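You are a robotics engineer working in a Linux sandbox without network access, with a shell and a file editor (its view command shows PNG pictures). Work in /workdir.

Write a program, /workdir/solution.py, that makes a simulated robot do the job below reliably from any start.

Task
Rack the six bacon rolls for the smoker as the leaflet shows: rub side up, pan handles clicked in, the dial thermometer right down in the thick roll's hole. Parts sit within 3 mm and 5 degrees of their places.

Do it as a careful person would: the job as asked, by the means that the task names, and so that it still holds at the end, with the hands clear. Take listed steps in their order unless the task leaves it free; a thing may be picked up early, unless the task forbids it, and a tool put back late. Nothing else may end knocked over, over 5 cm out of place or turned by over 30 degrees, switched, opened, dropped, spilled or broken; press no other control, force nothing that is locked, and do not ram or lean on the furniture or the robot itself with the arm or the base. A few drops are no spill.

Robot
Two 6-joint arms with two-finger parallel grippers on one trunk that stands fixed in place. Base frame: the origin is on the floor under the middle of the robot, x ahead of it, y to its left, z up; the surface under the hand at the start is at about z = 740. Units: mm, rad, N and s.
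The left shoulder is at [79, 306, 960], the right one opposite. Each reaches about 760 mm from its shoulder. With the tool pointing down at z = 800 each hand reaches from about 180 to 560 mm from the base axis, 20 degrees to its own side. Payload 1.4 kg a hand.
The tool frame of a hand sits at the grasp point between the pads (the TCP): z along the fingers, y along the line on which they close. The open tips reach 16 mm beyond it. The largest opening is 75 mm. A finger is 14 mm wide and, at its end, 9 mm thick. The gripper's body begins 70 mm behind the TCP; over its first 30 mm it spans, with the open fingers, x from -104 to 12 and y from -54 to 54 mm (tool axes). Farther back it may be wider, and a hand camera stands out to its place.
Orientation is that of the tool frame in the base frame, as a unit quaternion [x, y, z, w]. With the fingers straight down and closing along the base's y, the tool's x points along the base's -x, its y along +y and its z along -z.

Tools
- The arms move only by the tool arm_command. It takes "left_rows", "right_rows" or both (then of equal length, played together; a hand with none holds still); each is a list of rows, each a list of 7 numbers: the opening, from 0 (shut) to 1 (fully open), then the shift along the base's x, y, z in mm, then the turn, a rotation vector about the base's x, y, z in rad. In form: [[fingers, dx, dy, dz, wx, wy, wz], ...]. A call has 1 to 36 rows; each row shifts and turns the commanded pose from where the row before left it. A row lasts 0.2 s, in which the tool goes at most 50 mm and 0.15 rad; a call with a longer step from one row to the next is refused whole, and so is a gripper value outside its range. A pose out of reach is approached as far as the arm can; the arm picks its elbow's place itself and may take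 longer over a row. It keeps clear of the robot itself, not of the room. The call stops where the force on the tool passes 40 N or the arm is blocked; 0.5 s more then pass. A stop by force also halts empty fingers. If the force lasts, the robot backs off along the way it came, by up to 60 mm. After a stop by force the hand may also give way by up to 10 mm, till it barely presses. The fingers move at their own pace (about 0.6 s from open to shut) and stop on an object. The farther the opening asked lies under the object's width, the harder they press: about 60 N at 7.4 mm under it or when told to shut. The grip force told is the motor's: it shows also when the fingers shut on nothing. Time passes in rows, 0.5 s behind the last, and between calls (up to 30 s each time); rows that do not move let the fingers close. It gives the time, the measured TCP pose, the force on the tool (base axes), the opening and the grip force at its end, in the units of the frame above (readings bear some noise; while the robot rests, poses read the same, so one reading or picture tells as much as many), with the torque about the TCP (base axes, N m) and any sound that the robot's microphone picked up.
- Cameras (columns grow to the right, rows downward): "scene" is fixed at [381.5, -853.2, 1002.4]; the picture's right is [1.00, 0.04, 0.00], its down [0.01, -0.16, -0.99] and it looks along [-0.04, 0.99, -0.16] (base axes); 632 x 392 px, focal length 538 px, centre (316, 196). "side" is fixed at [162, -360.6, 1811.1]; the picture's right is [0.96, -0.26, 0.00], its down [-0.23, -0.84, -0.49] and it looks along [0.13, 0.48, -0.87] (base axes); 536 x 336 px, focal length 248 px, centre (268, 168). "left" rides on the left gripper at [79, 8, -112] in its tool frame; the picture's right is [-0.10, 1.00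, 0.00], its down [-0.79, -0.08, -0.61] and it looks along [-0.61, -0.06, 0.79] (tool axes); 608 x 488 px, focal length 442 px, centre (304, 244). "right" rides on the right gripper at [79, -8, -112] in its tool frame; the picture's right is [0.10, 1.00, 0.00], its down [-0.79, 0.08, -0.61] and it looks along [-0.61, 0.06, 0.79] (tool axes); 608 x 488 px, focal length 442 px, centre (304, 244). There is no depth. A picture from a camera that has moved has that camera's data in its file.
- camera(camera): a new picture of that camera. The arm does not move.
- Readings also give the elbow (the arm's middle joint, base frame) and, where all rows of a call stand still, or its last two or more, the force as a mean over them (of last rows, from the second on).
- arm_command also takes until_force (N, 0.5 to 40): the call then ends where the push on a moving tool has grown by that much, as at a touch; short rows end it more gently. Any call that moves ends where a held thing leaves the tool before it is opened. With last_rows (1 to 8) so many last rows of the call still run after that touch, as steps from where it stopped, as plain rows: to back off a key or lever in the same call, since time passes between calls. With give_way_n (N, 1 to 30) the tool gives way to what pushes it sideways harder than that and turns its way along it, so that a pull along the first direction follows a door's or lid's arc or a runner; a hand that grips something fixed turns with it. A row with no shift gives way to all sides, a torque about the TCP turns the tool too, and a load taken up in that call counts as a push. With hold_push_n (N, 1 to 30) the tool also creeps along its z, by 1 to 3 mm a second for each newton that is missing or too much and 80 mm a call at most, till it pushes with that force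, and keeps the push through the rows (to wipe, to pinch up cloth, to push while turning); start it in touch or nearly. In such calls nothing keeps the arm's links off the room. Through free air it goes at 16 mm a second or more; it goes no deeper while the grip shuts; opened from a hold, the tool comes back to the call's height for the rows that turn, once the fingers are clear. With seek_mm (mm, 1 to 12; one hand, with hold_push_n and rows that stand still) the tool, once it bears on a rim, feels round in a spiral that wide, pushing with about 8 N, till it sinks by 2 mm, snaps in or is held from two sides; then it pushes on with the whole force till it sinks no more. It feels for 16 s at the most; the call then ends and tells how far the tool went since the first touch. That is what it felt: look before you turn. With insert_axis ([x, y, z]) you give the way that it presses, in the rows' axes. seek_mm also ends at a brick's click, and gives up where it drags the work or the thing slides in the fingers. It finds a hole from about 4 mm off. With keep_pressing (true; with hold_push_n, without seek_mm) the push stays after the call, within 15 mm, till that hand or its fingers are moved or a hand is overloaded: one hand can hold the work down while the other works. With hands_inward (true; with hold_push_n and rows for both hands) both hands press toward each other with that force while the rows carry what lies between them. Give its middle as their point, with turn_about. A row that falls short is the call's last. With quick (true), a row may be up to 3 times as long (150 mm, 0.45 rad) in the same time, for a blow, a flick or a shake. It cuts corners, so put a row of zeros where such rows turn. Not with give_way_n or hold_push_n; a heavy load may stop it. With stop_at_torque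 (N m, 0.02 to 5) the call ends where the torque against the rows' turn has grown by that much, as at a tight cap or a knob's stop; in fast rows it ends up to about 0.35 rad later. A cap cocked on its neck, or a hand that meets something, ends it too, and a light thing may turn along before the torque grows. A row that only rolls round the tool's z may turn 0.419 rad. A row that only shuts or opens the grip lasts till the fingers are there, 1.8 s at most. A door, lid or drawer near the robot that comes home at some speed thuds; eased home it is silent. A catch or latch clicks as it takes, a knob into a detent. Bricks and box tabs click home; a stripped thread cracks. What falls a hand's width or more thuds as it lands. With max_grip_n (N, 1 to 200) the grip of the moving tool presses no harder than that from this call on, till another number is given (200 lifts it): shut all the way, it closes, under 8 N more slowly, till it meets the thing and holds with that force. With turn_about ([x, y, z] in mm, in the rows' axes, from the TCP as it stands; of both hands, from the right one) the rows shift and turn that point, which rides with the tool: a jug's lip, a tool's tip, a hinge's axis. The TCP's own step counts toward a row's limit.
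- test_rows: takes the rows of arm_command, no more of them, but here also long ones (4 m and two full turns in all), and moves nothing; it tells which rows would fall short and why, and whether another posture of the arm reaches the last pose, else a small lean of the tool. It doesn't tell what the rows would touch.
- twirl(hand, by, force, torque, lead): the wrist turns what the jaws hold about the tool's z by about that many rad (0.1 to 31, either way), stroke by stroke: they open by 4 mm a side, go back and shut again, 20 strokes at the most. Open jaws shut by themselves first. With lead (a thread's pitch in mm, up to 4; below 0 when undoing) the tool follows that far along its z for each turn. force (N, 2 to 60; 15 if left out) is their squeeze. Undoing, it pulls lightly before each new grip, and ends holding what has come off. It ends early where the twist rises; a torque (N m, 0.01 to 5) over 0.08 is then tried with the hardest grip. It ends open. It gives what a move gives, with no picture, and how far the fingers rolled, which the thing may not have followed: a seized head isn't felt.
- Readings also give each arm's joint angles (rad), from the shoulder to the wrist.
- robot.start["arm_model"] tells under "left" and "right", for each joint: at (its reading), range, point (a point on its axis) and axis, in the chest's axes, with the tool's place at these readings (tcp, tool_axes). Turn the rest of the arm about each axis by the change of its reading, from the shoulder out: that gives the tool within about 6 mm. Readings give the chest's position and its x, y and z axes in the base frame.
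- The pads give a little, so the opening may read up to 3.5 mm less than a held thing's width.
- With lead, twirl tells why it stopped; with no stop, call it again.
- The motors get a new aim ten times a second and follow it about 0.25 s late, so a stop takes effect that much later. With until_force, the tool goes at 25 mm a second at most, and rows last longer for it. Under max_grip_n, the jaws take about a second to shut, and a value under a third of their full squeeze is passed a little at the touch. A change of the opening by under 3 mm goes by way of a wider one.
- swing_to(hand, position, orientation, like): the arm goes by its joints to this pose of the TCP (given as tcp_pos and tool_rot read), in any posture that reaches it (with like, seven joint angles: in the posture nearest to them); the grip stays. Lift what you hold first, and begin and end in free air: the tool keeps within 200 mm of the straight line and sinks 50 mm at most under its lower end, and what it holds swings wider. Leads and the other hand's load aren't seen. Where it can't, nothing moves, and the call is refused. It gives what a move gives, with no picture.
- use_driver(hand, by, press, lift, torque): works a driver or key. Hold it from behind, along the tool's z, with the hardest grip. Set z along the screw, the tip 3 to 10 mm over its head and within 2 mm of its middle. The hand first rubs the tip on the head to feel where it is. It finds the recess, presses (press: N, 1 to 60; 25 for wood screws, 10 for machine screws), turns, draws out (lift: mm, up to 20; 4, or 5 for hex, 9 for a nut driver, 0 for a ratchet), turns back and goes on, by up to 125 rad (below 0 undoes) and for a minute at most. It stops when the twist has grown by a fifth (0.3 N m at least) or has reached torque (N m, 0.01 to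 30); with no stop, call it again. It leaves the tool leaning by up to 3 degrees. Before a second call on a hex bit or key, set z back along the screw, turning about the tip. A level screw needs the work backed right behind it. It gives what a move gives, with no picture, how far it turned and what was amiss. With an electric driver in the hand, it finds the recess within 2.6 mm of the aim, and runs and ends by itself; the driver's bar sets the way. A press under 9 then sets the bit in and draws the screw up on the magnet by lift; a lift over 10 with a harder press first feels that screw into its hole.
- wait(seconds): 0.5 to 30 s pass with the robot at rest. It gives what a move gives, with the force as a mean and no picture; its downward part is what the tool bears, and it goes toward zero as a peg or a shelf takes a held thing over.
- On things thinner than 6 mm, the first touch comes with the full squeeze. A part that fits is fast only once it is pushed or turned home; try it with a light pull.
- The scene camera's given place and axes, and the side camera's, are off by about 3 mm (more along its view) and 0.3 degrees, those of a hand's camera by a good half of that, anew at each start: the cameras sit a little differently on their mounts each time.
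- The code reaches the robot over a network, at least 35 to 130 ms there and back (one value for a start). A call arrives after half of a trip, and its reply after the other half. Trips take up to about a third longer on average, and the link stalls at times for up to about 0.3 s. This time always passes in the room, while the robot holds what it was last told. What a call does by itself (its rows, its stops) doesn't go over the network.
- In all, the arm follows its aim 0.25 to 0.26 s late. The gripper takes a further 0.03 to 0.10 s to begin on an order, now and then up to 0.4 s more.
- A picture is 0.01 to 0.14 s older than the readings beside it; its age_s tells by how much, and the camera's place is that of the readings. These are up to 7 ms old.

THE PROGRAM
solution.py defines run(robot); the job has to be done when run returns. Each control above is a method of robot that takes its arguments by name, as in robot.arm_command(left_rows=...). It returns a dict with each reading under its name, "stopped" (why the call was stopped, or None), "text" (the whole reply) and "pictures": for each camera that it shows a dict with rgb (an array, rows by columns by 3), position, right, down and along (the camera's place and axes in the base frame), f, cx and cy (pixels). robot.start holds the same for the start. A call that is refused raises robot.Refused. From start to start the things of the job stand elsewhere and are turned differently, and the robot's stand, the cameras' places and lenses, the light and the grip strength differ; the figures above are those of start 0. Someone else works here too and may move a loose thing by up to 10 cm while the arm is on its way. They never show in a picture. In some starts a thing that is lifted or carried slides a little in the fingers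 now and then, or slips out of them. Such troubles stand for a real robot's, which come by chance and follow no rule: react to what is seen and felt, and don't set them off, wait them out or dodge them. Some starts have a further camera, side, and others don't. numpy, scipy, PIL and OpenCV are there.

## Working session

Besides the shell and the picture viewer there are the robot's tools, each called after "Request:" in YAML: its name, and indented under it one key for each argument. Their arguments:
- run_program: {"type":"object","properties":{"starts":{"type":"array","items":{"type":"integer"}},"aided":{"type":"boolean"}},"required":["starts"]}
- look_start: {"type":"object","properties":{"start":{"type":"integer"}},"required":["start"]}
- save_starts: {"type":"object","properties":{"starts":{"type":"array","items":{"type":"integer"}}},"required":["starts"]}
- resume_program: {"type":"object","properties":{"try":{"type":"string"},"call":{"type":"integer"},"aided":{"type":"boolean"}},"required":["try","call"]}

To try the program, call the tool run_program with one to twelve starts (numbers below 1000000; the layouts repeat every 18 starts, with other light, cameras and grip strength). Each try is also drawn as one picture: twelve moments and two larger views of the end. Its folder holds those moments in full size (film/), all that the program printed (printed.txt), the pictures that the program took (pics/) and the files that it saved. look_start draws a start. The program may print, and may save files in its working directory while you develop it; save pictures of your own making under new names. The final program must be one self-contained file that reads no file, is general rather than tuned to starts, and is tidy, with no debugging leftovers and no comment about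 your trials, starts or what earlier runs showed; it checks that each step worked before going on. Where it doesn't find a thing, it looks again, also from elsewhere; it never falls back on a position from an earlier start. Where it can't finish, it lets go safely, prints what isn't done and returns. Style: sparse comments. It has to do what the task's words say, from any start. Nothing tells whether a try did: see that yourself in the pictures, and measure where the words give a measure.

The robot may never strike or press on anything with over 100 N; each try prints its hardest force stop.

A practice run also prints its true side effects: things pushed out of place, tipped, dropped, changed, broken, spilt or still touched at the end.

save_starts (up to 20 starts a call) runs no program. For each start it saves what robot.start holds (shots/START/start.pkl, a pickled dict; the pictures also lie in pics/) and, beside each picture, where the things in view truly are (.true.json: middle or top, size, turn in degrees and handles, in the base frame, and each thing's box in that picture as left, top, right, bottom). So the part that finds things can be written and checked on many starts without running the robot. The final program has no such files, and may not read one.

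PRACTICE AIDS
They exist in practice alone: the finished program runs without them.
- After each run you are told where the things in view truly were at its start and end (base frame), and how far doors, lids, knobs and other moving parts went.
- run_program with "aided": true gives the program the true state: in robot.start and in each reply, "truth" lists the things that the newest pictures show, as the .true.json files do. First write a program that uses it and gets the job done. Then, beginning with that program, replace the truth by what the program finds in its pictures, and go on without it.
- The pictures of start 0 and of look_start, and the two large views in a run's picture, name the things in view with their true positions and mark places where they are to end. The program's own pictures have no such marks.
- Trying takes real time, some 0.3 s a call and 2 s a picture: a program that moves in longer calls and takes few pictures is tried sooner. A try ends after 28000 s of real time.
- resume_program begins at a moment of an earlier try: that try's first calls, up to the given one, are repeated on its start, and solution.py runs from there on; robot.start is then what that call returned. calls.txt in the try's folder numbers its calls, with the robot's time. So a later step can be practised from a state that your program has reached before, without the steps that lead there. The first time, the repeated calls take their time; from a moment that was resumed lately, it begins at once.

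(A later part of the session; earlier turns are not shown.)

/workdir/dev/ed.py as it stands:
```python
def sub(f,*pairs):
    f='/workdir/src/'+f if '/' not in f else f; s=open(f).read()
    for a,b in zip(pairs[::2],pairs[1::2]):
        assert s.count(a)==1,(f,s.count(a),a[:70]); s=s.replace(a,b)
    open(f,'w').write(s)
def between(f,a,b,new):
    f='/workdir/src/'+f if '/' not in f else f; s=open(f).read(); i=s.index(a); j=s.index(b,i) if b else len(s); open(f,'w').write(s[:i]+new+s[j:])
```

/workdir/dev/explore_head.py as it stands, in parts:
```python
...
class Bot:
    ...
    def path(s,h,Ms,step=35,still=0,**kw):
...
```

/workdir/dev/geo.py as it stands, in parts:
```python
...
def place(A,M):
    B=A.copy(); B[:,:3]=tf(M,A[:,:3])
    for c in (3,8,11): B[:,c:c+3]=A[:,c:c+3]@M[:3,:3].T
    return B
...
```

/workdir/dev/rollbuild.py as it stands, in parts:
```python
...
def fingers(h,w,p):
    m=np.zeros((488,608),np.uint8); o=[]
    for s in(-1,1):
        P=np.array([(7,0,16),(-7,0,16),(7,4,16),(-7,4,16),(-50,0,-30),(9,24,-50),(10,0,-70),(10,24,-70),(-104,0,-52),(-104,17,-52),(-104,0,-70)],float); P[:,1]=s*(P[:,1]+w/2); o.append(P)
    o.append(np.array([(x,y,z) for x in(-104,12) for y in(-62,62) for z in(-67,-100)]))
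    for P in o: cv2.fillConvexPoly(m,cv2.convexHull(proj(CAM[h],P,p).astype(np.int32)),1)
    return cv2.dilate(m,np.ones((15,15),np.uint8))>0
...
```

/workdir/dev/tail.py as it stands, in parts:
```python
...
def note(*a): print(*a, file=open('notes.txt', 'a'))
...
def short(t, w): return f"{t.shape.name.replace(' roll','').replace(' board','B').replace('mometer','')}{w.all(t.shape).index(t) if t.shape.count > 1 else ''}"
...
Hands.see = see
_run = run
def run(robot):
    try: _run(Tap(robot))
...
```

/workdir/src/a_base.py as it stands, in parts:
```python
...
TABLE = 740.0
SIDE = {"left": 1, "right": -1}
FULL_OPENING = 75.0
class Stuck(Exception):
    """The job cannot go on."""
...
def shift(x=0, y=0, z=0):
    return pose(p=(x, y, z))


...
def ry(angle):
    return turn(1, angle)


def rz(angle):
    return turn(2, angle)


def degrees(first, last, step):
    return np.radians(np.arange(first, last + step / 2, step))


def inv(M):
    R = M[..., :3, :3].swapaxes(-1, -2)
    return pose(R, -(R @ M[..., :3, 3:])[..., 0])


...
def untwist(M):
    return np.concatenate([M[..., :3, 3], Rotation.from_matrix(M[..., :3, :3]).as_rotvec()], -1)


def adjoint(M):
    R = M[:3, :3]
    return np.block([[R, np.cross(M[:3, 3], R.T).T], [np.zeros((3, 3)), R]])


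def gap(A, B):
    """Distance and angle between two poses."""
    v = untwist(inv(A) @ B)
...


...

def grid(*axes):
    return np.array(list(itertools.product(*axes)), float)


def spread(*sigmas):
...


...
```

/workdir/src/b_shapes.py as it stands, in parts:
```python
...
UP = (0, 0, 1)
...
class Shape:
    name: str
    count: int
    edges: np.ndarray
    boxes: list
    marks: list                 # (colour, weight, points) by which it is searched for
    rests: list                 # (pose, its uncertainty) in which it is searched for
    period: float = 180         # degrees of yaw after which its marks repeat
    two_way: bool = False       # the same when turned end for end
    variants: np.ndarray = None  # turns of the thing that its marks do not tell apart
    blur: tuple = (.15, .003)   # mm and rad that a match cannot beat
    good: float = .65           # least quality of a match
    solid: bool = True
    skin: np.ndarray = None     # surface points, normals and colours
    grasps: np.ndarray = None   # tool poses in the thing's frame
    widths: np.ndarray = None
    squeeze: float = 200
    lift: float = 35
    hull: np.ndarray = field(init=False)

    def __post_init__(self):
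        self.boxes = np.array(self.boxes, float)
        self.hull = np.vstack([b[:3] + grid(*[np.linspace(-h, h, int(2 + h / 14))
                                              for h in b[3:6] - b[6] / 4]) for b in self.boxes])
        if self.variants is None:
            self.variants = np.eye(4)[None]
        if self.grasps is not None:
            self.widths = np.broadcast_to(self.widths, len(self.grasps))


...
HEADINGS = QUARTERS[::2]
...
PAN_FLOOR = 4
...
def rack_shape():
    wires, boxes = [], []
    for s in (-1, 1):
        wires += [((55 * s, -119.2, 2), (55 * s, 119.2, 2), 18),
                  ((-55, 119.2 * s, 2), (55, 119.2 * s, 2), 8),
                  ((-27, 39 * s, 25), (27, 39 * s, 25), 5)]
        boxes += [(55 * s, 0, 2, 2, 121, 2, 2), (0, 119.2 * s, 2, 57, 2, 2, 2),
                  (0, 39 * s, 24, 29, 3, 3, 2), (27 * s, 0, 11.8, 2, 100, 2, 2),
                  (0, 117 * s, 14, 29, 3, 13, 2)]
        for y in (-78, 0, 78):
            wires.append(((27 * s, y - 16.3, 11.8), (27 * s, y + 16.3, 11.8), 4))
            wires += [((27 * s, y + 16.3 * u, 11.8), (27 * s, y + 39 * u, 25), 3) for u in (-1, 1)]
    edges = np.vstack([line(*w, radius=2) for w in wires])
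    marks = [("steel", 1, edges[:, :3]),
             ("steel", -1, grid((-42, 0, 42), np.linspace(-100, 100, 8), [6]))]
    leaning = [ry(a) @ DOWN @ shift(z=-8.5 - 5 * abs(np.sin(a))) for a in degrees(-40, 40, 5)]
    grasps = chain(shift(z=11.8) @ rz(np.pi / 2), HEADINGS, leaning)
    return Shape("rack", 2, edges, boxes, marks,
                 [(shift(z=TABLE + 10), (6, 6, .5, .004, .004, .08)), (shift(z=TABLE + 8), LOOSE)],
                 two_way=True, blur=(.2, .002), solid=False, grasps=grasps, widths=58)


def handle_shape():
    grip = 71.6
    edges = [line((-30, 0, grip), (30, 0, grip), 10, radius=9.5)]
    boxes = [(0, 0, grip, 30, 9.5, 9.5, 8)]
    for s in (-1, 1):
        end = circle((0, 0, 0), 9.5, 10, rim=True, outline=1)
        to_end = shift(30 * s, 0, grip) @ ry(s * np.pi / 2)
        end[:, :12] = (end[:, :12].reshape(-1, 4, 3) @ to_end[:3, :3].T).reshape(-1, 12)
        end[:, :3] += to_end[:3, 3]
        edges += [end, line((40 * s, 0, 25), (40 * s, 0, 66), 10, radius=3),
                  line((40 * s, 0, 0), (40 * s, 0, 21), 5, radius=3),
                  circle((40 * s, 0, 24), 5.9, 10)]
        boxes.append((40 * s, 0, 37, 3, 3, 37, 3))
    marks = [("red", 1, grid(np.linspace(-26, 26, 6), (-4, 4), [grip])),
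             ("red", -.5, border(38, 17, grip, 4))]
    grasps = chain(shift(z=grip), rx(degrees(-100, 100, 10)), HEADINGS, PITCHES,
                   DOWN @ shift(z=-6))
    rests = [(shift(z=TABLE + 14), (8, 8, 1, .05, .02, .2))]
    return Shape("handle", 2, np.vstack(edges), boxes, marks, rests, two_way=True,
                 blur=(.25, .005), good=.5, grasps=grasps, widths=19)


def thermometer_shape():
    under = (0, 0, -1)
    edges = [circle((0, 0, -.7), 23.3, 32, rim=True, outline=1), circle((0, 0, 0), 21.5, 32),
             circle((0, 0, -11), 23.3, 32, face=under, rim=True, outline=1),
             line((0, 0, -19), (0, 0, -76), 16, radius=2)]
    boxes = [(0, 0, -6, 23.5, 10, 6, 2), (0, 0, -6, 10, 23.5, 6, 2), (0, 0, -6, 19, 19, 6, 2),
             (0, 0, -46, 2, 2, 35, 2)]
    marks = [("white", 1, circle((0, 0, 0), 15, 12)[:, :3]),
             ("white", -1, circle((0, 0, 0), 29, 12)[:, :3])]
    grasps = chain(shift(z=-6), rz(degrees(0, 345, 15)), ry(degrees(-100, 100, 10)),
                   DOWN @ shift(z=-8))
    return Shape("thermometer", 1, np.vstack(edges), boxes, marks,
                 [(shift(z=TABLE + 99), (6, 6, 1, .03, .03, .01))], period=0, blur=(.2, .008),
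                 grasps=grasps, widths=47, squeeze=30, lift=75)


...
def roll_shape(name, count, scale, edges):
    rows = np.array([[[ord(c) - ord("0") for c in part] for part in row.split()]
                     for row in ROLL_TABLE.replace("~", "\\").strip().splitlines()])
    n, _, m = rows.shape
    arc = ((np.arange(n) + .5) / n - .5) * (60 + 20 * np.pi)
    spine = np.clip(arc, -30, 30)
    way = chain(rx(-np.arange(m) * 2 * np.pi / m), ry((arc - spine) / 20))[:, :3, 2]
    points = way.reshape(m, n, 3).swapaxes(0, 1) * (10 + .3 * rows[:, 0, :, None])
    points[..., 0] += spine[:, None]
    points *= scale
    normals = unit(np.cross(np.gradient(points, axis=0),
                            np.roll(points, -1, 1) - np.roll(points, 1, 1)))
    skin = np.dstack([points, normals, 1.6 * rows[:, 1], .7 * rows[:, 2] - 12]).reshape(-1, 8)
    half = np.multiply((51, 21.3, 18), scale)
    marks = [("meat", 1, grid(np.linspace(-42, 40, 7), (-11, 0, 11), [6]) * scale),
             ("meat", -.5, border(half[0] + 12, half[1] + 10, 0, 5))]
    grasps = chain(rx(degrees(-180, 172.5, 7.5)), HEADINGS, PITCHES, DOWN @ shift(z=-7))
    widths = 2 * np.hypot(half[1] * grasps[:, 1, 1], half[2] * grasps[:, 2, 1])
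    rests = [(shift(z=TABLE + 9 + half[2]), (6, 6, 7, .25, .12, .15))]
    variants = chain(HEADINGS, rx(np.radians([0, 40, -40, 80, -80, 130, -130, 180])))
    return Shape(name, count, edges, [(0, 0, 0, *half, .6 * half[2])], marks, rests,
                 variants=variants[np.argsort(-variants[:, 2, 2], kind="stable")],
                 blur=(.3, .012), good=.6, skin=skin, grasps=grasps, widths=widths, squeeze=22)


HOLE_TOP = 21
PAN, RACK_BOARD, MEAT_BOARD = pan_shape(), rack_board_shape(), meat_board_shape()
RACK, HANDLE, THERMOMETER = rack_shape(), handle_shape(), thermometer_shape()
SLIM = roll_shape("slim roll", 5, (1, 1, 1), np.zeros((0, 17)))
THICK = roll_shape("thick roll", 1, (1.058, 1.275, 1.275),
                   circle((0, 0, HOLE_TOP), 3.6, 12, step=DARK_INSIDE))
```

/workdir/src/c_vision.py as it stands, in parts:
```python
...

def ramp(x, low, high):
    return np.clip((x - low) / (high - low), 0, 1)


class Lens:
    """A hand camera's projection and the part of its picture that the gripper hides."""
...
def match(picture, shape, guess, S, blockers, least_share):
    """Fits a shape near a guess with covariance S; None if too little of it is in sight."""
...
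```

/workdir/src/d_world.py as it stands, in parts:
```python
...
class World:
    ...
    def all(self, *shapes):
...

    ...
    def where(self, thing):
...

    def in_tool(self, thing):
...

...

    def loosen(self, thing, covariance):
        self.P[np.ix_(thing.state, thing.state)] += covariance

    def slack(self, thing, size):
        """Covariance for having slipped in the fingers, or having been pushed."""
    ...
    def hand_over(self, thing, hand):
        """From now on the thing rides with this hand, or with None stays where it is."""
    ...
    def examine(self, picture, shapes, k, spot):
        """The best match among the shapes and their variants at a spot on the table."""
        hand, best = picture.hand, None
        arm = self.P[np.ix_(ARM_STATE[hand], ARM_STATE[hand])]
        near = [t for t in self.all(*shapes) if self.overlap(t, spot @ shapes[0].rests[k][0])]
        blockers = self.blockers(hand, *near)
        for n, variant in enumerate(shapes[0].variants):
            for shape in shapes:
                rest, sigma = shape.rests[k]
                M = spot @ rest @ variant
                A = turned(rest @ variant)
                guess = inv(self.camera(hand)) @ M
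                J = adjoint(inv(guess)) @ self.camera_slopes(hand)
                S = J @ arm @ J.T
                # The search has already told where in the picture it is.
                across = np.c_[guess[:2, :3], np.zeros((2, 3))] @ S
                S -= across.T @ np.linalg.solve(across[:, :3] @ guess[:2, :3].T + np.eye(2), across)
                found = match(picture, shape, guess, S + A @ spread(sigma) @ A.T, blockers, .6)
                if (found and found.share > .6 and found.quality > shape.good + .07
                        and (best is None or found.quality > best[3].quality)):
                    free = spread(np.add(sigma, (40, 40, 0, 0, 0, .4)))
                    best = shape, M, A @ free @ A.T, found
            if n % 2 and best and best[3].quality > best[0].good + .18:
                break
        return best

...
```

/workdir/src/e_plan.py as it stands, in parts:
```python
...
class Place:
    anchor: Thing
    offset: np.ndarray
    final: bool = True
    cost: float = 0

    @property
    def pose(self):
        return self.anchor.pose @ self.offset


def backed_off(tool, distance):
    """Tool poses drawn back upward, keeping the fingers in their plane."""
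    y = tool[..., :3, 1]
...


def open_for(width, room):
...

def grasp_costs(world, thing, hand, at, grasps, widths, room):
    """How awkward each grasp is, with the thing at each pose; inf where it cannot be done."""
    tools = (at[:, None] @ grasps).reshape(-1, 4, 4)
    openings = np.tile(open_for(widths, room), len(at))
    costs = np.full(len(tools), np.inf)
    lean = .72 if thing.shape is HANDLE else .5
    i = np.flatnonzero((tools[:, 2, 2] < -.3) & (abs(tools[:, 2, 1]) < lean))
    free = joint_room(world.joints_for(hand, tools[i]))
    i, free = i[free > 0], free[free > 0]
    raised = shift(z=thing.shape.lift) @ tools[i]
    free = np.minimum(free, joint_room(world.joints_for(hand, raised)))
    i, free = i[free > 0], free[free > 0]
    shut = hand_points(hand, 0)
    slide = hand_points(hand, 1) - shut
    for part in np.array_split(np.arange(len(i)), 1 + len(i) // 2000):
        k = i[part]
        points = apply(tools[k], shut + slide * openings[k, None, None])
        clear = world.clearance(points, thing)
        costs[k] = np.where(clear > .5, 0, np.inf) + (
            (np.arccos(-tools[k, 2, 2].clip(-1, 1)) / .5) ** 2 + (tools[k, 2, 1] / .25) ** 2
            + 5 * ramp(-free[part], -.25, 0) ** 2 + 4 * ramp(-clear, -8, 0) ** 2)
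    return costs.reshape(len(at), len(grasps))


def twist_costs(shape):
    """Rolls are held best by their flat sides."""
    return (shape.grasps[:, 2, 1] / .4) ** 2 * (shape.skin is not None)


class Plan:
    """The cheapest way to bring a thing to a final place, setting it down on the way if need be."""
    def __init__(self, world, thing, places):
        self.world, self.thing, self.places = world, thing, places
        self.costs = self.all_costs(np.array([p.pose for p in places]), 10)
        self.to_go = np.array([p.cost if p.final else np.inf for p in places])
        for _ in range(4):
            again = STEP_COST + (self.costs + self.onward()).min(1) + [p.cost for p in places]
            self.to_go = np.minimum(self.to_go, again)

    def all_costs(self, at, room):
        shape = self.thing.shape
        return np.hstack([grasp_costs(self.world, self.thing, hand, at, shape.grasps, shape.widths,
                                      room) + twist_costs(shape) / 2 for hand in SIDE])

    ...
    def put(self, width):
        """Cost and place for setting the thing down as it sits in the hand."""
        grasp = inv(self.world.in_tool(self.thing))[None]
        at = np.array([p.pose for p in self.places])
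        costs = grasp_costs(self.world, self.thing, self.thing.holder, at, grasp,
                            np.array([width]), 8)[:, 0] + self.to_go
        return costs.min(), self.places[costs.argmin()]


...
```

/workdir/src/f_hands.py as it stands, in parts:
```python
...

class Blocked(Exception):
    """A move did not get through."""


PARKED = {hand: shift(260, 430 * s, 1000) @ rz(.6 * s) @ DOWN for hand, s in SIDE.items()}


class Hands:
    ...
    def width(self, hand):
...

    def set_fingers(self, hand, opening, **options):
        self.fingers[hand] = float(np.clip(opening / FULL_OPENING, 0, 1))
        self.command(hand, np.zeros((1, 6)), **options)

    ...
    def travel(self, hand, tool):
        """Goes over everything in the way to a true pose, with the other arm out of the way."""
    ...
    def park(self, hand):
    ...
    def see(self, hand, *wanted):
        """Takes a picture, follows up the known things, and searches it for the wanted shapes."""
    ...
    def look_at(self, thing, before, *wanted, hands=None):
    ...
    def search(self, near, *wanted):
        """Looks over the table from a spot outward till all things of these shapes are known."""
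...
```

View /workdir/start0/pics/000_scene.png

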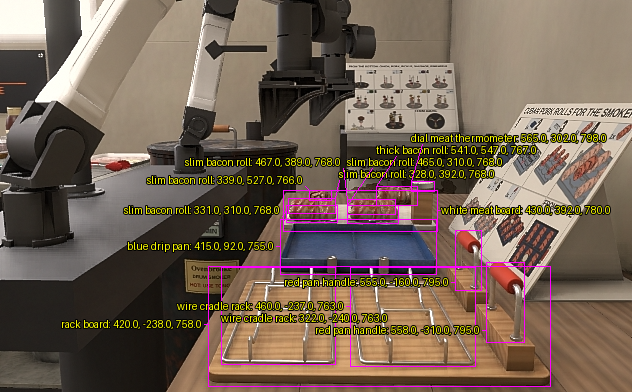

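View /workdir/start0/pics/000_side.png

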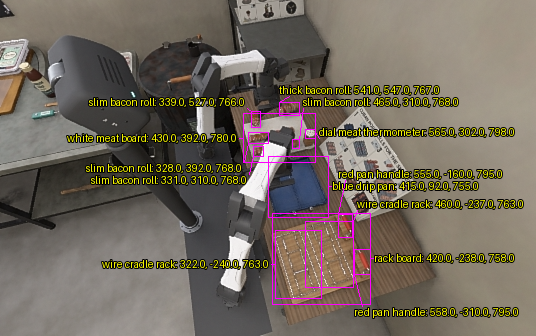

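```bash
cd /workdir && cat > tmp/e1.py <<'EOF'
import sys; sys.path.insert(0,'dev')
from ed import *
sub('b_shapes.py',
'''    squeeze: float = 200
    lift: float = 35
''','''    dislike: np.ndarray = 0     # cost of each grasp
    squeeze: float = 200
    depth: float = 12           # how far it goes down into its place
    press: float = 14           # N with which it is set down at the most
''',
'''two_way=True, blur=(.2, .002), solid=False, grasps=grasps, widths=58)''',
'''two_way=True, blur=(.2, .002), solid=False, grasps=grasps, widths=58, depth=20)''',
'''blur=(.25, .005), good=.5, grasps=grasps, widths=19)''','''blur=(.25, .005), good=.5, grasps=grasps, widths=19, depth=24, press=30)''',
'''                 grasps=grasps, widths=47, squeeze=30, lift=75)''',
'''                 grasps=grasps, widths=47, dislike=8 * ramp(grasps[:, 2, 0], -.4, .1), squeeze=30,
                 depth=62)''',
'''                 blur=(.3, .012), good=.6, skin=skin, grasps=grasps, widths=widths, squeeze=22)''',
'''                 blur=(.3, .012), good=.6, skin=skin, grasps=grasps, widths=widths,
                 dislike=np.minimum(grasps[:, 2, 1] / .4, 9) ** 2, squeeze=22)''')
sub('c_vision.py','''def ramp(x, low, high):
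    return np.clip((x - low) / (high - low), 0, 1)


''','')
sub('a_base.py','''def grid(*axes):''','''def ramp(x, low, high):
    return np.clip((x - low) / (high - low), 0, 1)


def grid(*axes):''')
sub('b_shapes.py','np.minimum(grasps[:, 2, 1] / .4, 9) ** 2','(grasps[:, 2, 1] / .4) ** 2')
sub('e_plan.py','''def twist_costs(shape):
    """Rolls are held best by their flat sides."""
    return (shape.grasps[:, 2, 1] / .4) ** 2 * (shape.skin is not None)


''','','twist_costs(shape) / 2','shape.dislike / 2','shift(z=thing.shape.lift)','shift(z=thing.shape.depth + 15)',
'''    @property
    def pose(self):
        return self.anchor.pose @ self.offset
''','''    def pose(self, height=0):
        return self.anchor.pose @ shift(z=height) @ self.offset
''','np.array([p.pose for p in places])','np.array([p.pose() for p in places])','np.array([p.pose for p in self.places])','np.array([p.pose() for p in self.places])')
sub('d_world.py','''                found = match(picture, shape, guess, S + A @ spread(sigma) @ A.T, blockers, .6)
                if (found and found.share > .6 and found.quality > shape.good + .07''','''                least = .42 if shape.grasps is None else .6
                found = match(picture, shape, guess, S + A @ spread(sigma) @ A.T, blockers, least)
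                if (found and found.share > least and found.quality > shape.good + .07''')
sub('f_hands.py','''class Blocked(Exception):
    """A move did not get through."""
''','''class Blocked(Exception):
    """A move did not get through."""


class Astray(Exception):
    """A thing is not where it was."""
''','''    def set_fingers(self''','''    def settle(self, hand, tool, tolerance, **options):
        """Repeats a move till the trailing joints have got there."""
        for _ in range(7):
            far, angle = gap(self.world.tool(hand), tool)
            if far + 40 * angle < tolerance:
                return
            stopped = self.move(hand, tool, **options)
            if stopped:
                raise Blocked(stopped)

    def set_fingers(self''')
EOF
python tmp/e1.py && cat > src/g_job.py <<'EOF'


# ---------------------------------------------------------------- the job

ROLLS = (SLIM, THICK)
ROW = 60.4
STEM_DEPTH = 36


@dataclass(eq=False)
class Slot:
    name: str
    shape: Shape
    offset: np.ndarray          # in the pan, or for the thermometer in the thick roll


SLOTS = [Slot("far rack", RACK, shift(ROW, 0, PAN_FLOOR)),
         Slot("near rack", RACK, shift(-ROW, 0, PAN_FLOOR)),
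         Slot("far right roll", SLIM, shift(ROW, -78, 36)),
         Slot("far middle roll", SLIM, shift(ROW, 0, 36)),
         Slot("far left roll", SLIM, shift(ROW, 78, 36)),
         Slot("near right roll", SLIM, shift(-ROW, -78, 36)),
         Slot("near left roll", SLIM, shift(-ROW, 78, 36)),
         Slot("thick roll", THICK, shift(-ROW, 0, 41)),
         Slot("thermometer", THERMOMETER, shift(z=HOLE_TOP + 81 - STEM_DEPTH)),
         Slot("left handle", HANDLE, shift(0, 139, 6)),
         Slot("right handle", HANDLE, shift(0, -139, 6))]


class Job(Hands):
    def survey(self):
        world = self.world
        for hand in SIDE:
            self.park(hand)
        self.search(np.array([420, 0]), [PAN])
        self.pan, = world.all(PAN)
        if self.pan.pose[0, 0] < 0:
            world.reframe(self.pan, rz(np.pi))
        # The leaflet leans back behind the pan.
        world.fences.append((np.array([[100, 0, 150, 100, 380, 150, 0]], float),
                             shift(*self.pan.pose[:2, 3], TABLE) @ shift(200) @ ry(.45)))
        for hand, wanted in (("left", ([MEAT_BOARD], ROLLS, [THERMOMETER])),
                             ("right", ([RACK_BOARD], [RACK], [HANDLE]))):
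            before, matched = [], 0
            while matched < 2 and len(before) < 8:
                matched += bool(self.look_at(self.pan, before, [PAN], hands=[hand]))
            self.search(self.pan.pose[:2, 3] + (0, 330 * SIDE[hand]), *wanted)

    # places

    def targets(self, slot):
        if slot.shape is THERMOMETER:
            roll, = self.world.all(THICK)
            return [Place(roll, slot.offset @ M) for M in rz(degrees(0, 345, 15))]
        return [Place(self.pan, slot.offset @ M) for M in HEADINGS[:1 + slot.shape.two_way]]

    def miss(self, thing, slot):
        """How far a thing is off a slot, as a share of what is allowed."""
        far, angle = gap(np.array([p.pose() for p in self.targets(slot)]), self.world.where(thing))
        if slot.shape is THERMOMETER:
            return far.min() / 6
        return np.maximum(far / 3, angle / np.radians(5)).min()

    # skills

    def watch(self, hand, *things):
        """Takes a picture, in which these things must not be missed."""
        seen = self.see(hand)
        for thing in things:
            if not seen.get(thing, True):
                raise Astray(thing)

    def pick(self, thing, hand, grasp, width):
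        world, shape = self.world, thing.shape
        self.fingers[hand] = open_for(width, 14) / FULL_OPENING
        self.travel(hand, backed_off(thing.pose @ grasp, 70))
        for distance, tolerance in ((28, 2), (0, 1.5), (0, 1)):
            self.watch(hand, thing)
            self.settle(hand, backed_off(thing.pose @ grasp, distance), tolerance, pace=8)
        self.set_fingers(hand, 0, max_grip_n=shape.squeeze)
        world.hand_over(thing, hand)
        up = world.where(thing)[:3, 2] if shape in (HANDLE, THERMOMETER) else np.array(UP)
        start = world.tool(hand)
        for height in np.linspace(0, shape.depth + 15, 4)[1:]:
            self.move(hand, pose(p=height * up) @ start, pace=6)
        world.loosen(thing, world.slack(thing, 1) + spread([1] * 3, [.03] * 3))
        self.watch(hand, thing)

    def put(self, thing, place):
        world, shape, hand = self.world, thing.shape, thing.holder
        depth = STEM_DEPTH if shape is THERMOMETER else shape.depth

        def tool(height):
            return place.pose(height) @ inv(world.in_tool(thing))

        self.travel(hand, tool(depth + 30))
        world.loosen(thing, world.slack(thing, .5))
        self.watch(hand, thing, place.anchor)
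        self.settle(hand, tool(depth + 10), 2)
        for _ in range(4):
            self.watch(hand, thing, place.anchor)
            if gap(world.where(thing), place.pose(depth + 4))[0] < .8:
                break
            self.settle(hand, tool(depth + 4), .5)
        for height in np.arange(depth, -13, -4):
            stopped = self.move(hand, tool(height), pace=4, until_force=shape.press)
            if stopped or (inv(place.pose()) @ world.where(thing))[2, 3] > height + 3.5:
                break
        world.loosen(thing, world.slack(thing, .5))
        self.see(hand)
        world.hand_over(thing, None)
        self.set_fingers(hand, self.width(hand) + 11)
        self.move(hand, backed_off(world.tool(hand), 60), pace=10)
        world.loosen(thing, world.slack(thing, .7))
        self.watch(hand, thing)

    def fill(self, slot, placed):
        world = self.world
        plans = [Plan(world, t, self.targets(slot)) for t in world.all(slot.shape)
                 if t not in placed]
        picks = [plan.pick() for plan in plans]
        k = np.argmin([p[0] for p in picks])
        plan, (cost, hand, grasp, width) = plans[k], picks[k]
        if cost == np.inf:
            raise Stuck("cannot reach the " + slot.name)
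        self.pick(plan.thing, hand, grasp, width)
        self.put(plan.thing, plan.put(width)[1])
        return plan.thing

    def assemble(self):
        placed = []
        for slot in SLOTS:
            placed.append(self.fill(slot, placed))


def run(robot):
    job = Job(robot)
    job.survey()
    job.assemble()
    for hand in SIDE:
        job.park(hand)
EOF
cat > tmp/e2.py <<'EOF'
import sys; sys.path.insert(0,'dev')
from ed import *
sub('d_world.py','''    def loosen(self''','''    def reframe(self, thing, M):
        """Puts a thing's frame at M in its present frame."""
        F = np.eye(len(self.P))
        F[np.ix_(thing.state, thing.state)] = adjoint(inv(M))
        thing.pose, self.P = thing.pose @ M, F @ self.P @ F.T

    def loosen(self''')
sub('dev/tail.py','''_run = run
''','''def vd(M): v = untwist(M); return np.r_[v[:3], np.degrees(v[3:])]
def traced(name, say):
    f = getattr(Job, name)
    def g(self, *a, **k):
        note(name.upper(), say(self, *a, **k)); return f(self, *a, **k)
    setattr(Job, name, g)
traced('fill', lambda s, slot, *a: slot.name)
traced('pick', lambda s, t, h, g, w: f'{short(t, s.world)} {h} w={w:.0f} at {t.pose[:3, 3]} z={(t.pose @ g)[:3, 2].round(2).tolist()} y={(t.pose @ g)[:3, 1].round(2).tolist()}')
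traced('put', lambda s, t, p: f'{short(t, s.world)} w={s.width(t.holder)} final={p.final} at {p.pose()[:3, 3]} z={(p.pose() @ inv(s.world.in_tool(t)))[:3, 2].round(2).tolist()} intool {s.world.in_tool(t)[:3, 3]}')
_put = Job.put
def put(self, t, p):
    self.robot.cur = (t, p, self)
    try: return _put(self, t, p)
    finally: self.robot.cur = None; note('  => off', vd(inv(p.pose()) @ self.world.where(t)))
Job.put = put
_move = Hands.move
def move(self, hand, tool, *a, **k):
    r = _move(self, hand, tool, *a, **k); cur = self.robot.__dict__.get('cur')
    if cur and cur[0].holder: note(f'     m#{self.robot.n}', vd(inv(cur[1].pose()) @ self.world.where(cur[0])), 'F', self.reply[hand + '_ft_force'])
    return r
Hands.move = move
_run = run
''')
EOF
python tmp/e2.py && python dev/build.py dev/tail.py && cat > tmp/t1.py <<'EOF'
import sys; sys.path.insert(0,'dev')
from replay import *
for r in ('010_start0','010_start3','010_start12'):
    L=load(r); w=restore(L['sees'][-1]['post']); j=Job.__new__(Job); j.world=w; j.pan,=w.all(PAN)
    if j.pan.pose[0,0]<0: w.reframe(j.pan,rz(np.pi))
    placed=[]
    for slot in SLOTS:
        t0=time.time()
        plans=[Plan(w,t,j.targets(slot)) for t in w.all(slot.shape) if t not in placed]
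        if not plans: print(r,slot.name,'none'); continue
        picks=[p.pick() for p in plans]; k=np.argmin([p[0] for p in picks]); p=plans[k]; c,h,g,wd=picks[k]
        costs=p.costs+p.to_go[:,None]; gi=[i for i in range(len(slot.shape.grasps)) if np.allclose(slot.shape.grasps[i],g)][0]+(h=='right')*len(slot.shape.grasps); pl=p.places[costs[:,gi].argmin()]
        print(r,slot.name,np.array([q[0] for q in picks]),h,(p.thing.pose@g)[:3,2],(pl.pose()@g)[:3,2],f'{time.time()-t0:.1f}s'); p.thing.pose=pl.pose(); placed.append(p.thing)
EOF
python tmp/t1.py
```

```text
010_start0 far rack [4.15 4.21] right [-0.03  0.5  -0.87] [-0.02  0.5  -0.87] 0.1s
010_start0 near rack [1.91] right [-0.01  0.08 -1.  ] [-0.    0.09 -1.  ] 0.1s
010_start0 far right roll [3.89 3.47 3.46 3.45 3.46] left [ 0.04 -0.03 -1.  ] [ 0.13  0.   -0.99] 0.5s
010_start0 far middle roll [3.89 3.34 3.33 3.33] left [-0. -0. -1.] [-0.  0. -1.] 0.4s
010_start0 far left roll [3.89 3.34 3.33] left [-0.01  0.01 -1.  ] [-0.  0. -1.] 0.3s
010_start0 near right roll [3.89 3.34] left [-0.01  0.02 -1.  ] [-0.  0. -1.] 0.3s
010_start0 near left roll [3.89] left [ 0.26  0.01 -0.96] [ 0.26  0.01 -0.97] 0.2s
010_start0 thick roll [inf] left [0.66 0.58 0.49] [0.79 0.03 0.61] 0.1s
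010_start0 thermometer [1.89] left [ 0.33 -0.09 -0.94] [ 0.33 -0.08 -0.94] 2.3s
010_start0 left handle [ 7.28 10.46] right [ 0.25 -0.6  -0.76] [ 0.6   0.29 -0.75] 0.2s
010_start0 right handle [1.13] right [ 0.16  0.05 -0.99] [-0.01  0.17 -0.98] 0.1s
010_start3 far rack none
010_start3 near rack none
010_start3 far right roll [0.   0.   0.65 0.03 0.01] left [ 0.01 -0.01 -1.  ] [-0. -0. -1.] 0.4s
010_start3 far middle roll [0.   0.65 0.03 0.01] left [ 0.03 -0.01 -1.  ] [-0. -0. -1.] 0.3s
010_start3 far left roll [0.65 0.03 0.01] left [ 0.02 -0.02 -1.  ] [-0. -0. -1.] 0.2s
010_start3 near right roll [0.65 0.03] left [-0.04 -0.03 -1.  ] [-0. -0. -1.] 0.3s
010_start3 near left roll [0.65] left [ 0.25  0.06 -0.97] [ 0.26 -0.   -0.97] 0.2s
010_start3 thick roll [0.] left [ 0.    0.01 -1.  ] [-0. -0. -1.] 0.2s
010_start3 thermometer [1.83] left [ 0.27 -0.17 -0.95] [ 0.29  0.17 -0.94] 2.1s
010_start3 left handle none
010_start3 right handle none
010_start12 far rack [1.8  1.79] right [ 0.   -0.09 -1.  ] [-0.    0.09 -1.  ] 0.1s
010_start12 near rack [1.61] right [-0.  0. -1.] [-0.  0. -1.] 0.0s
010_start12 far right roll [5.49 5.44 5.53 5.49 5.3 ] left [ 0.08  0.44 -0.89] [ 0.5   0.01 -0.87] 0.5s
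010_start12 far middle roll [3.86 3.84 3.88 3.87] left [ 0.24  0.04 -0.97] [ 0.26  0.01 -0.97] 0.4s
010_start12 far left roll [3.46 3.47 3.87] left [ 0.12 -0.01 -0.99] [ 0.13  0.   -0.99] 0.3s
010_start12 near right roll [3.47 3.87] left [ 0.13  0.03 -0.99] [ 0.13  0.   -0.99] 0.3s
010_start12 near left roll [3.87] left [ 0.24  0.04 -0.97] [ 0.26  0.01 -0.97] 0.2s
010_start12 thick roll [inf] left [-0.75  0.66  0.07] [0.79 0.02 0.61] 0.1s
010_start12 thermometer [1.88] left [ 0.33  0.08 -0.94] [ 0.1  -0.33 -0.94] 2.6s
010_start12 left handle [1.69 1.45] right [ 0.13 -0.25 -0.96] [ 0.26  0.17 -0.95] 0.2s
010_start12 right handle [0.81] right [-0.02  0.13 -0.99] [-0.13 -0.   -0.99] 0.1s
```

Request:
run_program:
  starts: [4]
  aided: true

```text
start 4: the program ran to its end; ended at 679 s after 636 calls; force stops 0; side effects: none; picture: runs/011_start4/film.png
truly, at the start (base frame, mm): blue drip pan middle [365.0, 42.0, 755.0], turned -90.0 degrees; wire cradle rack middle [279.0, -311.0, 763.0], turned -89.0 degrees; wire cradle rack middle [417.0, -308.0, 763.0], turned -89.0 degrees; slim bacon roll middle [285.0, 416.0, 768.0], turned -70.0 degrees; slim bacon roll middle [276.0, 342.0, 768.0], turned -92.0 degrees; slim bacon roll middle [281.0, 260.0, 768.0], turned -88.0 degrees; slim bacon roll middle [415.0, 262.0, 768.0], turned -91.0 degrees; slim bacon roll middle [415.0, 341.0, 768.0], turned -86.0 degrees; thick bacon roll middle [417.0, 424.0, 773.0], turned -90.0 degrees; dial meat thermometer middle [515.0, 256.0, 798.0], turned -89.0 degrees; red pan handle middle [511.0, -230.0, 795.0], turned 1.0 degrees; red pan handle middle [515.0, -380.0, 795.0], turned 1.0 degrees; rack board middle [377.0, -309.0, 758.0], turned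 -89.0 degrees; white meat board middle [378.0, 344.0, 780.0], turned -89.0 degrees
truly, at the end (base frame, mm): blue drip pan middle [365.0, 42.0, 755.0], turned -90.0 degrees; wire cradle rack middle [305.0, 42.0, 757.0], turned -90.0 degrees; wire cradle rack middle [426.0, 43.0, 757.0], turned 90.0 degrees; slim bacon roll middle [426.0, -34.0, 776.0], turned -90.0 degrees; slim bacon roll middle [306.0, -34.0, 776.0], turned -90.0 degrees; slim bacon roll middle [426.0, 44.0, 776.0], turned -90.0 degrees; slim bacon roll middle [306.0, 122.0, 776.0], turned -90.0 degrees; slim bacon roll middle [427.0, 122.0, 776.0], turned -90.0 degrees; thick bacon roll middle [304.0, 43.0, 781.0], turned -89.0 degrees; dial meat thermometer middle [303.0, 44.0, 810.0], turned -59.0 degrees; red pan handle middle [365.0, 181.0, 789.0], turned 90.0 degrees; red pan handle middle [365.0, -97.0, 789.0], turned -90.0 degrees; white meat board middle [378.0, 344.0, 780.0], turned -89.0 degrees; rack board middle [377.0, -309.0, 758.0], turned -89.0 degrees
```

View /workdir/runs/011_start4/film.png

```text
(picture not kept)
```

```bash
cd /workdir; cat runs/011_start4/printed.txt; wc runs/011_start4/notes.txt; cut -c1-210 runs/011_start4/notes.txt | head -120
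```

```text
  510  5747 35476 runs/011_start4/notes.txt
 #4 l 0.4s pan 0.95/0.6**
 #6 l 0.1s pan 0.94/0.5
 #8 l 0.1s pan 0.95/0.5
 #10 l 5.1s meatB 0.94/0.8* (7.0,2.8,0.0;0,0), slim0 0.85/1.0* (6.6,3.1,0.5;0,2), slim1 0.84/1.0* (9.0,2.9,-3.6;1,1), slim2 0.83/1.0* (6.6,2.5,1.7;1,2), thick 0.85/1.0** (9.4,5.0,-3.0;1,1), ther 0.95/0.7 (5.9,2
 #12 l 11.3s pan 0.87/0.4, meatB 1.00/0.3, slim0 0.79/1.0, slim1 0.72/0.4, thick 0.81/0.6**, slim3 0.78/1.0* (0.9,-0.7,1.4;1,2), slim4 0.80/1.0* (0.0,1.2,3.6;1,2)
 #15 r 0.4s pan 0.96/0.6**
 #17 r 0.4s pan 0.91/0.5, slim3 0.74/0.8 (0.4,-0.6,2.5;0,1), slim4 0.75/1.0 (-0.3,-0.2,1.8;1,0)
 #19 r 1.4s pan 0.91/0.4, rack0 0.97/1.0, rack1 0.97/0.8 (0.3,-1.6,0.8;1,0), handle0 0.73/0.8 (1.7,-0.7,-0.1;1,2)
 #21 r 0.6s pan 0.96/0.3, rack0 0.97/0.7, rack1 0.96/0.8, handle0 0.66/0.7* (1.7,-0.3,0.1;1,2), rackB 0.96/0.7*, handle1 0.77/0.7
FILL far rack
PICK rack0 right w=58 at [ 423.9 -305.6  750.2] z=[0.0, -0.09, -1.0] y=[1.0, 0.03, -0.0]
 #23 r 0.1s rack0 0.93/0.6, handle0 0.67/0.3 (1.7,-0.2,-0.0;1,2), rackB 0.83/0.3, handle1 0.90/0.2
 #26 r 0.1s rack0 0.92/0.6
 #31 r 0.1s rack0 0.94/0.5
 #38 r 0.1s rack0 0.90/0.4 (0.6,0.5,0.1;1,0), handle1 0.72/0.3
PUT rack0 w=56.8 final=True at [431.6  45.7 743.9] z=[0.0, 0.09, -1.0] intool [ 1.7 -0.4 22.6]
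 #41 r 0.1s pan 0.83/0.2, rack0 0.90/0.4 (0.9,0.1,-1.3;-0,0)
     m#42 [ 0.9  1.4 28.7  0.  -0.3 -0.3] F [1.5, 2.7, -1.2]
     m#43 [-0.4 -0.2 29.9 -0.   0.1  0.1] F [-0.9, -1.7, -1.7]
 #44 r 0.1s rack0 0.91/0.4 (1.2,-0.3,-0.8;0,-1)
     m#45 [-0.3 -0.1 24.8 -0.1  0.1  0.1] F [0.2, 0.4, 0.5]
     m#46 [ 0.3 -0.3 23.7 -0.1 -0.   0.2] F [0.2, 0.4, 0.0]
     m#47 [-0.2 -0.7 23.3 -0.   0.1 -0.2] F [-3.5, -3.1, -1.1]
     m#48 [-0.1  1.2 23.1  0.3 -0.  -0.1] F [-3.9, -2.4, -1.8]
     m#49 [ 0.4  0.2 23.7  0.1 -0.2  0. ] F [-0.7, -0.7, -1.4]
     m#50 [ 0.3  0.3 23.9  0.1 -0.2  0.2] F [-0.2, -2.1, -1.3]
     m#51 [ 0.4 -0.3 24.3 -0.1  0.2  0.2] F [-3.6, -3.8, -0.8]
 #52 r 0.1s rack0 0.91/0.4 (0.1,0.6,-0.6;0,-1)
     m#53 [ 0.  -0.3 24.4 -0.2  0.3 -0.2] F [-1.7, -0.5, -1.1]
     m#54 [-1.6 -0.6 25.3  0.1 -0.2 -0.1] F [-0.1, 0.3, -1.0]
     m#55 [ 1.3  2.  22.   0.5 -0.4 -0.1] F [3.2, 3.1, -0.8]
     m#56 [-0.7 -0.  23.4 -0.1 -0.   0.2] F [2.4, 2.9, -1.8]
     m#57 [ 0.7 -0.1 23.7 -0.1 -0.   0.4] F [1.2, 1.4, -0.7]
     m#58 [ 0.6  0.1 23.4 -0.   0.2  0. ] F [1.8, 1.3, -1.1]
     m#59 [-1.8 -1.6 25.4 -0.1  0.4 -0.3] F [-1.7, -1.2, -1.3]
 #60 r 0.1s rack0 0.91/0.4 (0.4,1.0,-1.2;1,-1)
     m#61 [ 1.4  2.1 22.3  0.1 -0.4 -0.4] F [1.1, 2.6, -2.5]
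     m#62 [-2.1 -0.4 25.1 -0.2  0.   0.1] F [-3.0, -3.7, -1.7]
     m#63 [ 1.7  0.2 23.3  0.1 -0.2  0.2] F [3.7, 2.8, -0.6]
     m#64 [-0.6 -1.6 24.7 -0.2  0.1  0.2] F [-2.2, -3.3, -1.2]
     m#65 [ 0.4 -0.  23.   0.3 -0.1 -0.2] F [0.9, 0.6, -1.5]
     m#66 [ 0.2  0.4 23.7  0.1 -0.1 -0.2] F [-1.6, -0.2, -1.0]
     m#67 [ 0.4  0.3 24.   0.1 -0.   0.2] F [-0.1, 0.5, -2.5]
 #68 r 0.1s rack0 0.92/0.4 (0.4,0.6,-0.5;0,-1)
     m#69 [ 0.3  0.2 24.1  0.1 -0.   0.2] F [0.2, -0.3, -1.3]
     m#70 [-1.2  0.5 24.   0.   0.2 -0.1] F [-1.9, -2.5, -0.6]
     m#71 [ 0.5  0.3 23.4  0.1  0.1  0. ] F [1.4, 1.0, -2.1]
     m#72 [ 0.7  0.6 24.4 -0.1 -0.1 -0.1] F [-2.3, -3.9, -0.6]
     m#73 [-0.8 -1.3 25.4 -0.3  0.  -0.1] F [-2.1, -1.4, -0.4]
     m#74 [ 1.8  1.5 21.3  0.2 -0.3  0. ] F [-0.8, -0.9, -2.1]
     m#75 [-0.7 -1.4 25.8 -0.2  0.1  0. ] F [-2.7, -2.1, -1.8]
     m#76 [ 0.2 -0.3 19.1  0.  -0.1  0. ] F [0.9, 0.9, -0.9]
     m#77 [ 0.8  1.3 14.8  0.1 -0.1  0. ] F [2.9, 3.3, -2.5]
     m#78 [-1.1 -1.2 13.2 -0.   0.1  0. ] F [-1.8, -2.7, -1.7]
     m#79 [ 0.4  1.3  7.2  0.3 -0.1 -0.1] F [3.7, 3.7, -1.1]
     m#80 [ 0.8 -0.2  4.3  0.2  0.   0. ] F [-1.5, -1.0, -0.3]
     m#81 [-0.5 -0.2 -0.  -0.1  0.  -0.1] F [2.7, 3.0, -0.9]
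     m#82 [-0.3 -0.3 -1.7 -0.1 -0.1  0. ] F [1.0, 1.2, 3.4]
     m#83 [ 0.  -0.5 -3.5 -0.1  0.   0. ] F [3.9, 2.7, 10.6]
 #84 r 0.1s rack0 0.91/0.4 (-0.3,-0.2,-1.9;-0,0)
 #87 r 0.1s pan 0.88/0.2, rack0 0.94/0.6
  => off [-1.5 -1.3 -0.9 -0.  -0.1 -0.1]
FILL near rack
PICK rack1 right w=58 at [ 288.7 -306.7  750.3] z=[-0.0, 0.0, -1.0] y=[-1.0, -0.03, 0.0]
 #89 r 0.1s rack1 0.96/0.6
 #92 r 0.1s rack1 0.93/0.6
 #94 r 0.1s rack1 0.93/0.4
 #102 r 0.1s rack1 0.94/0.3 (1.2,-0.1,0.1;1,0)
PUT rack1 w=56.8 final=True at [310.4  46.3 744.1] z=[0.0, -0.0, -1.0] intool [ 0.3 -0.2 21.5]
 #104 r 0.1s pan 0.93/0.2, rack0 0.89/0.2, rack1 0.93/0.3 (1.3,-0.3,0.1;0,-1)
     m#105 [-0.3 -0.9 31.3 -0.2 -0.2 -0. ] F [-0.4, 0.6, -1.2]
 #106 r 0.1s rack1 0.91/0.3 (1.6,-1.0,0.7;0,-1)
     m#107 [ 0.8 -1.  22.9 -0.2  0.3 -0.1] F [-2.5, -3.2, -0.8]
     m#108 [ 1.   0.6 23.9 -0.1  0.2 -0.1] F [-0.1, -1.3, -1.8]
     m#109 [-0.7  0.1 22.2  0.1 -0.1  0.1] F [0.9, 1.4, -2.0]
     m#110 [-0.3  0.3 23.7  0.2 -0.2  0.1] F [0.6, 0.2, -2.7]
     m#111 [-0.3  0.4 23.6  0.2 -0.2  0.1] F [0.4, 0.0, -1.6]
     m#112 [-0.4  0.2 26.3 -0.2  0.3 -0.3] F [-1.2, -1.8, -0.4]
     m#113 [-0.2 -0.4 23.1  0.   0.   0.1] F [1.7, 2.6, -2.3]
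 #114 r 0.1s rack1 0.91/0.3 (1.0,0.9,1.1;0,0)
     m#115 [ 0.   0.3 20.8  0.1 -0.   0.1] F [-0.4, -0.9, -1.4]
     m#116 [-0.3 -0.2 15.9 -0.2  0.1  0.1] F [-0.8, -2.8, -0.8]
     m#117 [ 0.3  0.3 11.2 -0.2  0.1  0. ] F [-1.2, -1.7, -0.7]
     m#118 [ 0.1 -0.5  8.  -0.1 -0.1  0.1] F [2.8, -0.2, -0.6]
     m#119 [ 0.1 -0.2  4.9  0.1 -0.1 -0. ] F [0.0, 0.2, -0.6]
     m#120 [-0.2  0.5  0.2  0.1 -0.   0. ] F [-0.8, -1.4, 0.5]
     m#121 [-0.3  0.3 -0.5  0.1 -0.   0. ] F [3.1, 3.0, 7.1]
     m#122 [ 0.3 -0.7 -2.6 -0.2 -0.  -0. ] F [-1.7, -0.5, 15.2]
 #123 r 0.1s rack1 0.92/0.3 (0.3,-0.2,-0.9;-0,0)
 #126 r 0.1s rack1 0.95/0.6 (0.8,-0.2,1.5;-0,1)
  => off [ 1.  -0.2  1.   0.2  0.6 -0.1]
FILL far right roll
PICK slim2 left w=42 at [286.7 420.4 769.9] z=[0.04, -0.09, -1.0] y=[-0.36, 0.93, -0.09]
 #129 l 1.0s meatB 1.00/0.2, slim0 0.78/0.4 (-0.3,0.1,1.6;0,1), slim1 0.81/0.4, slim2 0.85/0.9 (0.1,-0.3,2.0;1,2), thick 0.84/0.7 (0.1,0.0,1.3;1,1), slim3 0.77/0.6 (0.4,-0.2,2.6;0,1)
 #131 l 0.9s slim0 0.71/0.3 (-0.4,0.0,1.7;0,1), slim2 0.82/1.0 (0.1,-0.3,2.1;1,2), thick 0.79/0.5 (0.2,0.0,1.4;1,1), slim3 0.71/0.7 (0.4,-0.2,2.5;0,1)
 #133 l 0.6s slim2 0.77/1.0 (0.0,-0.3,2.3;1,2), slim3 0.74/0.7 (0.4,-0.2,2.4;0,0)
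 #142 l 0.9s slim0 0.80/0.5 (-0.4,0.1,1.8;0,1), slim2 0.81/0.9 (-0.1,-0.4,2.3;0,2), slim3 0.83/0.6 (0.4,-0.2,2.4;1,0)
PUT slim2 w=41.6 final=True at [430.4 -31.3 775.9] z=[-0.01, -0.12, -0.99] intool [ 0.5 -0.6  5.7]
 #144 l 0.3s slim2 0.77/0.9 (4.1,-3.5,-1.1;-1,0), handle0 0.88/0.3 (1.6,-0.3,0.1;1,2)
     m#145 [-0.5 -0.3 19.1  0.   0.1  0.2] F [-3.8, 2.7, -1.0]
     m#146 [ 1.  -0.8 23.9 -0.1 -0.1  0.3] F [-0.2, -0.5, -1.2]
     m#147 [ 1.  -0.7 23.4  0.2 -0.2 -0.2] F [-0.5, -0.6, -1.8]
     m#148 [ 0.3  1.  20.3 -0.   0.2 -0.1] F [-1.3, 0.6, -0.9]
     m#149 [ 0.2 -0.6 22.6  0.1  0.2 -0.1] F [2.7, -0.9, -1.6]
 #150 l 0.3s slim2 0.78/0.9 (1.1,-1.2,-0.0;-0,-1), rack0 0.96/0.2, handle0 0.92/0.2 (1.5,-0.2,-0.0;1,2)
     m#151 [ 1.1 -0.4 16.5 -0.2 -0.3  0.3] F [-3.7, 2.4, -1.0]
     m#152 [-0.4  0.7 15.4  0.1  0.1  0.3] F [-1.4, 0.6, -1.8]
     m#153 [ 0.1 -0.5 15.7 -0.   0.1 -0.2] F [-2.5, 2.0, -1.3]
     m#154 [-0.5  0.2 14.9 -0.  -0.2 -0.2] F [-1.1, 0.7, -2.2]
     m#155 [-0.2  0.1 16.4 -0.  -0.2 -0.2] F [-4.7, 2.7, -0.2]
     m#156 [-1.   0.2 17.   0.2  0.2  0.2] F [2.3, -2.0, -1.7]
     m#157 [ 0.8  0.7 15.7  0.1  0.1  0.2] F [0.3, -0.5, -0.5]
 #158 l 0.4s slim2 0.77/0.9 (1.0,-0.9,-0.3;0,-1), rack0 0.95/0.2
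     m#159 [-0.5 -0.1 15.6  0.   0.1  0. ] F [0.1, -0.3, 0.6]
     m#160 [ 0.9 -0.4 15.3 -0.1 -0.1 -0.3] F [0.4, -1.2, -0.6]
     m#161 [ 0.4 -0.2 15.3 -0.1 -0.2  0.2] F [3.4, -2.4, -1.5]
     m#162 [-1.2  0.5 15.9  0.5  0.4  0.1] F [-1.8, 1.5, -0.7]
     m#163 [ 1.8 -0.7 16.6 -0.2 -0.2  0. ] F [-0.9, 0.8, -0.4]
     m#164 [ 0.3 -0.8 16.9 -0.1 -0.3 -0.3] F [-1.8, 1.4, -0.6]
     m#165 [-1.3  0.9 17.2  0.2  0.6 -0. ] F [3.3, -2.8, -2.2]
```

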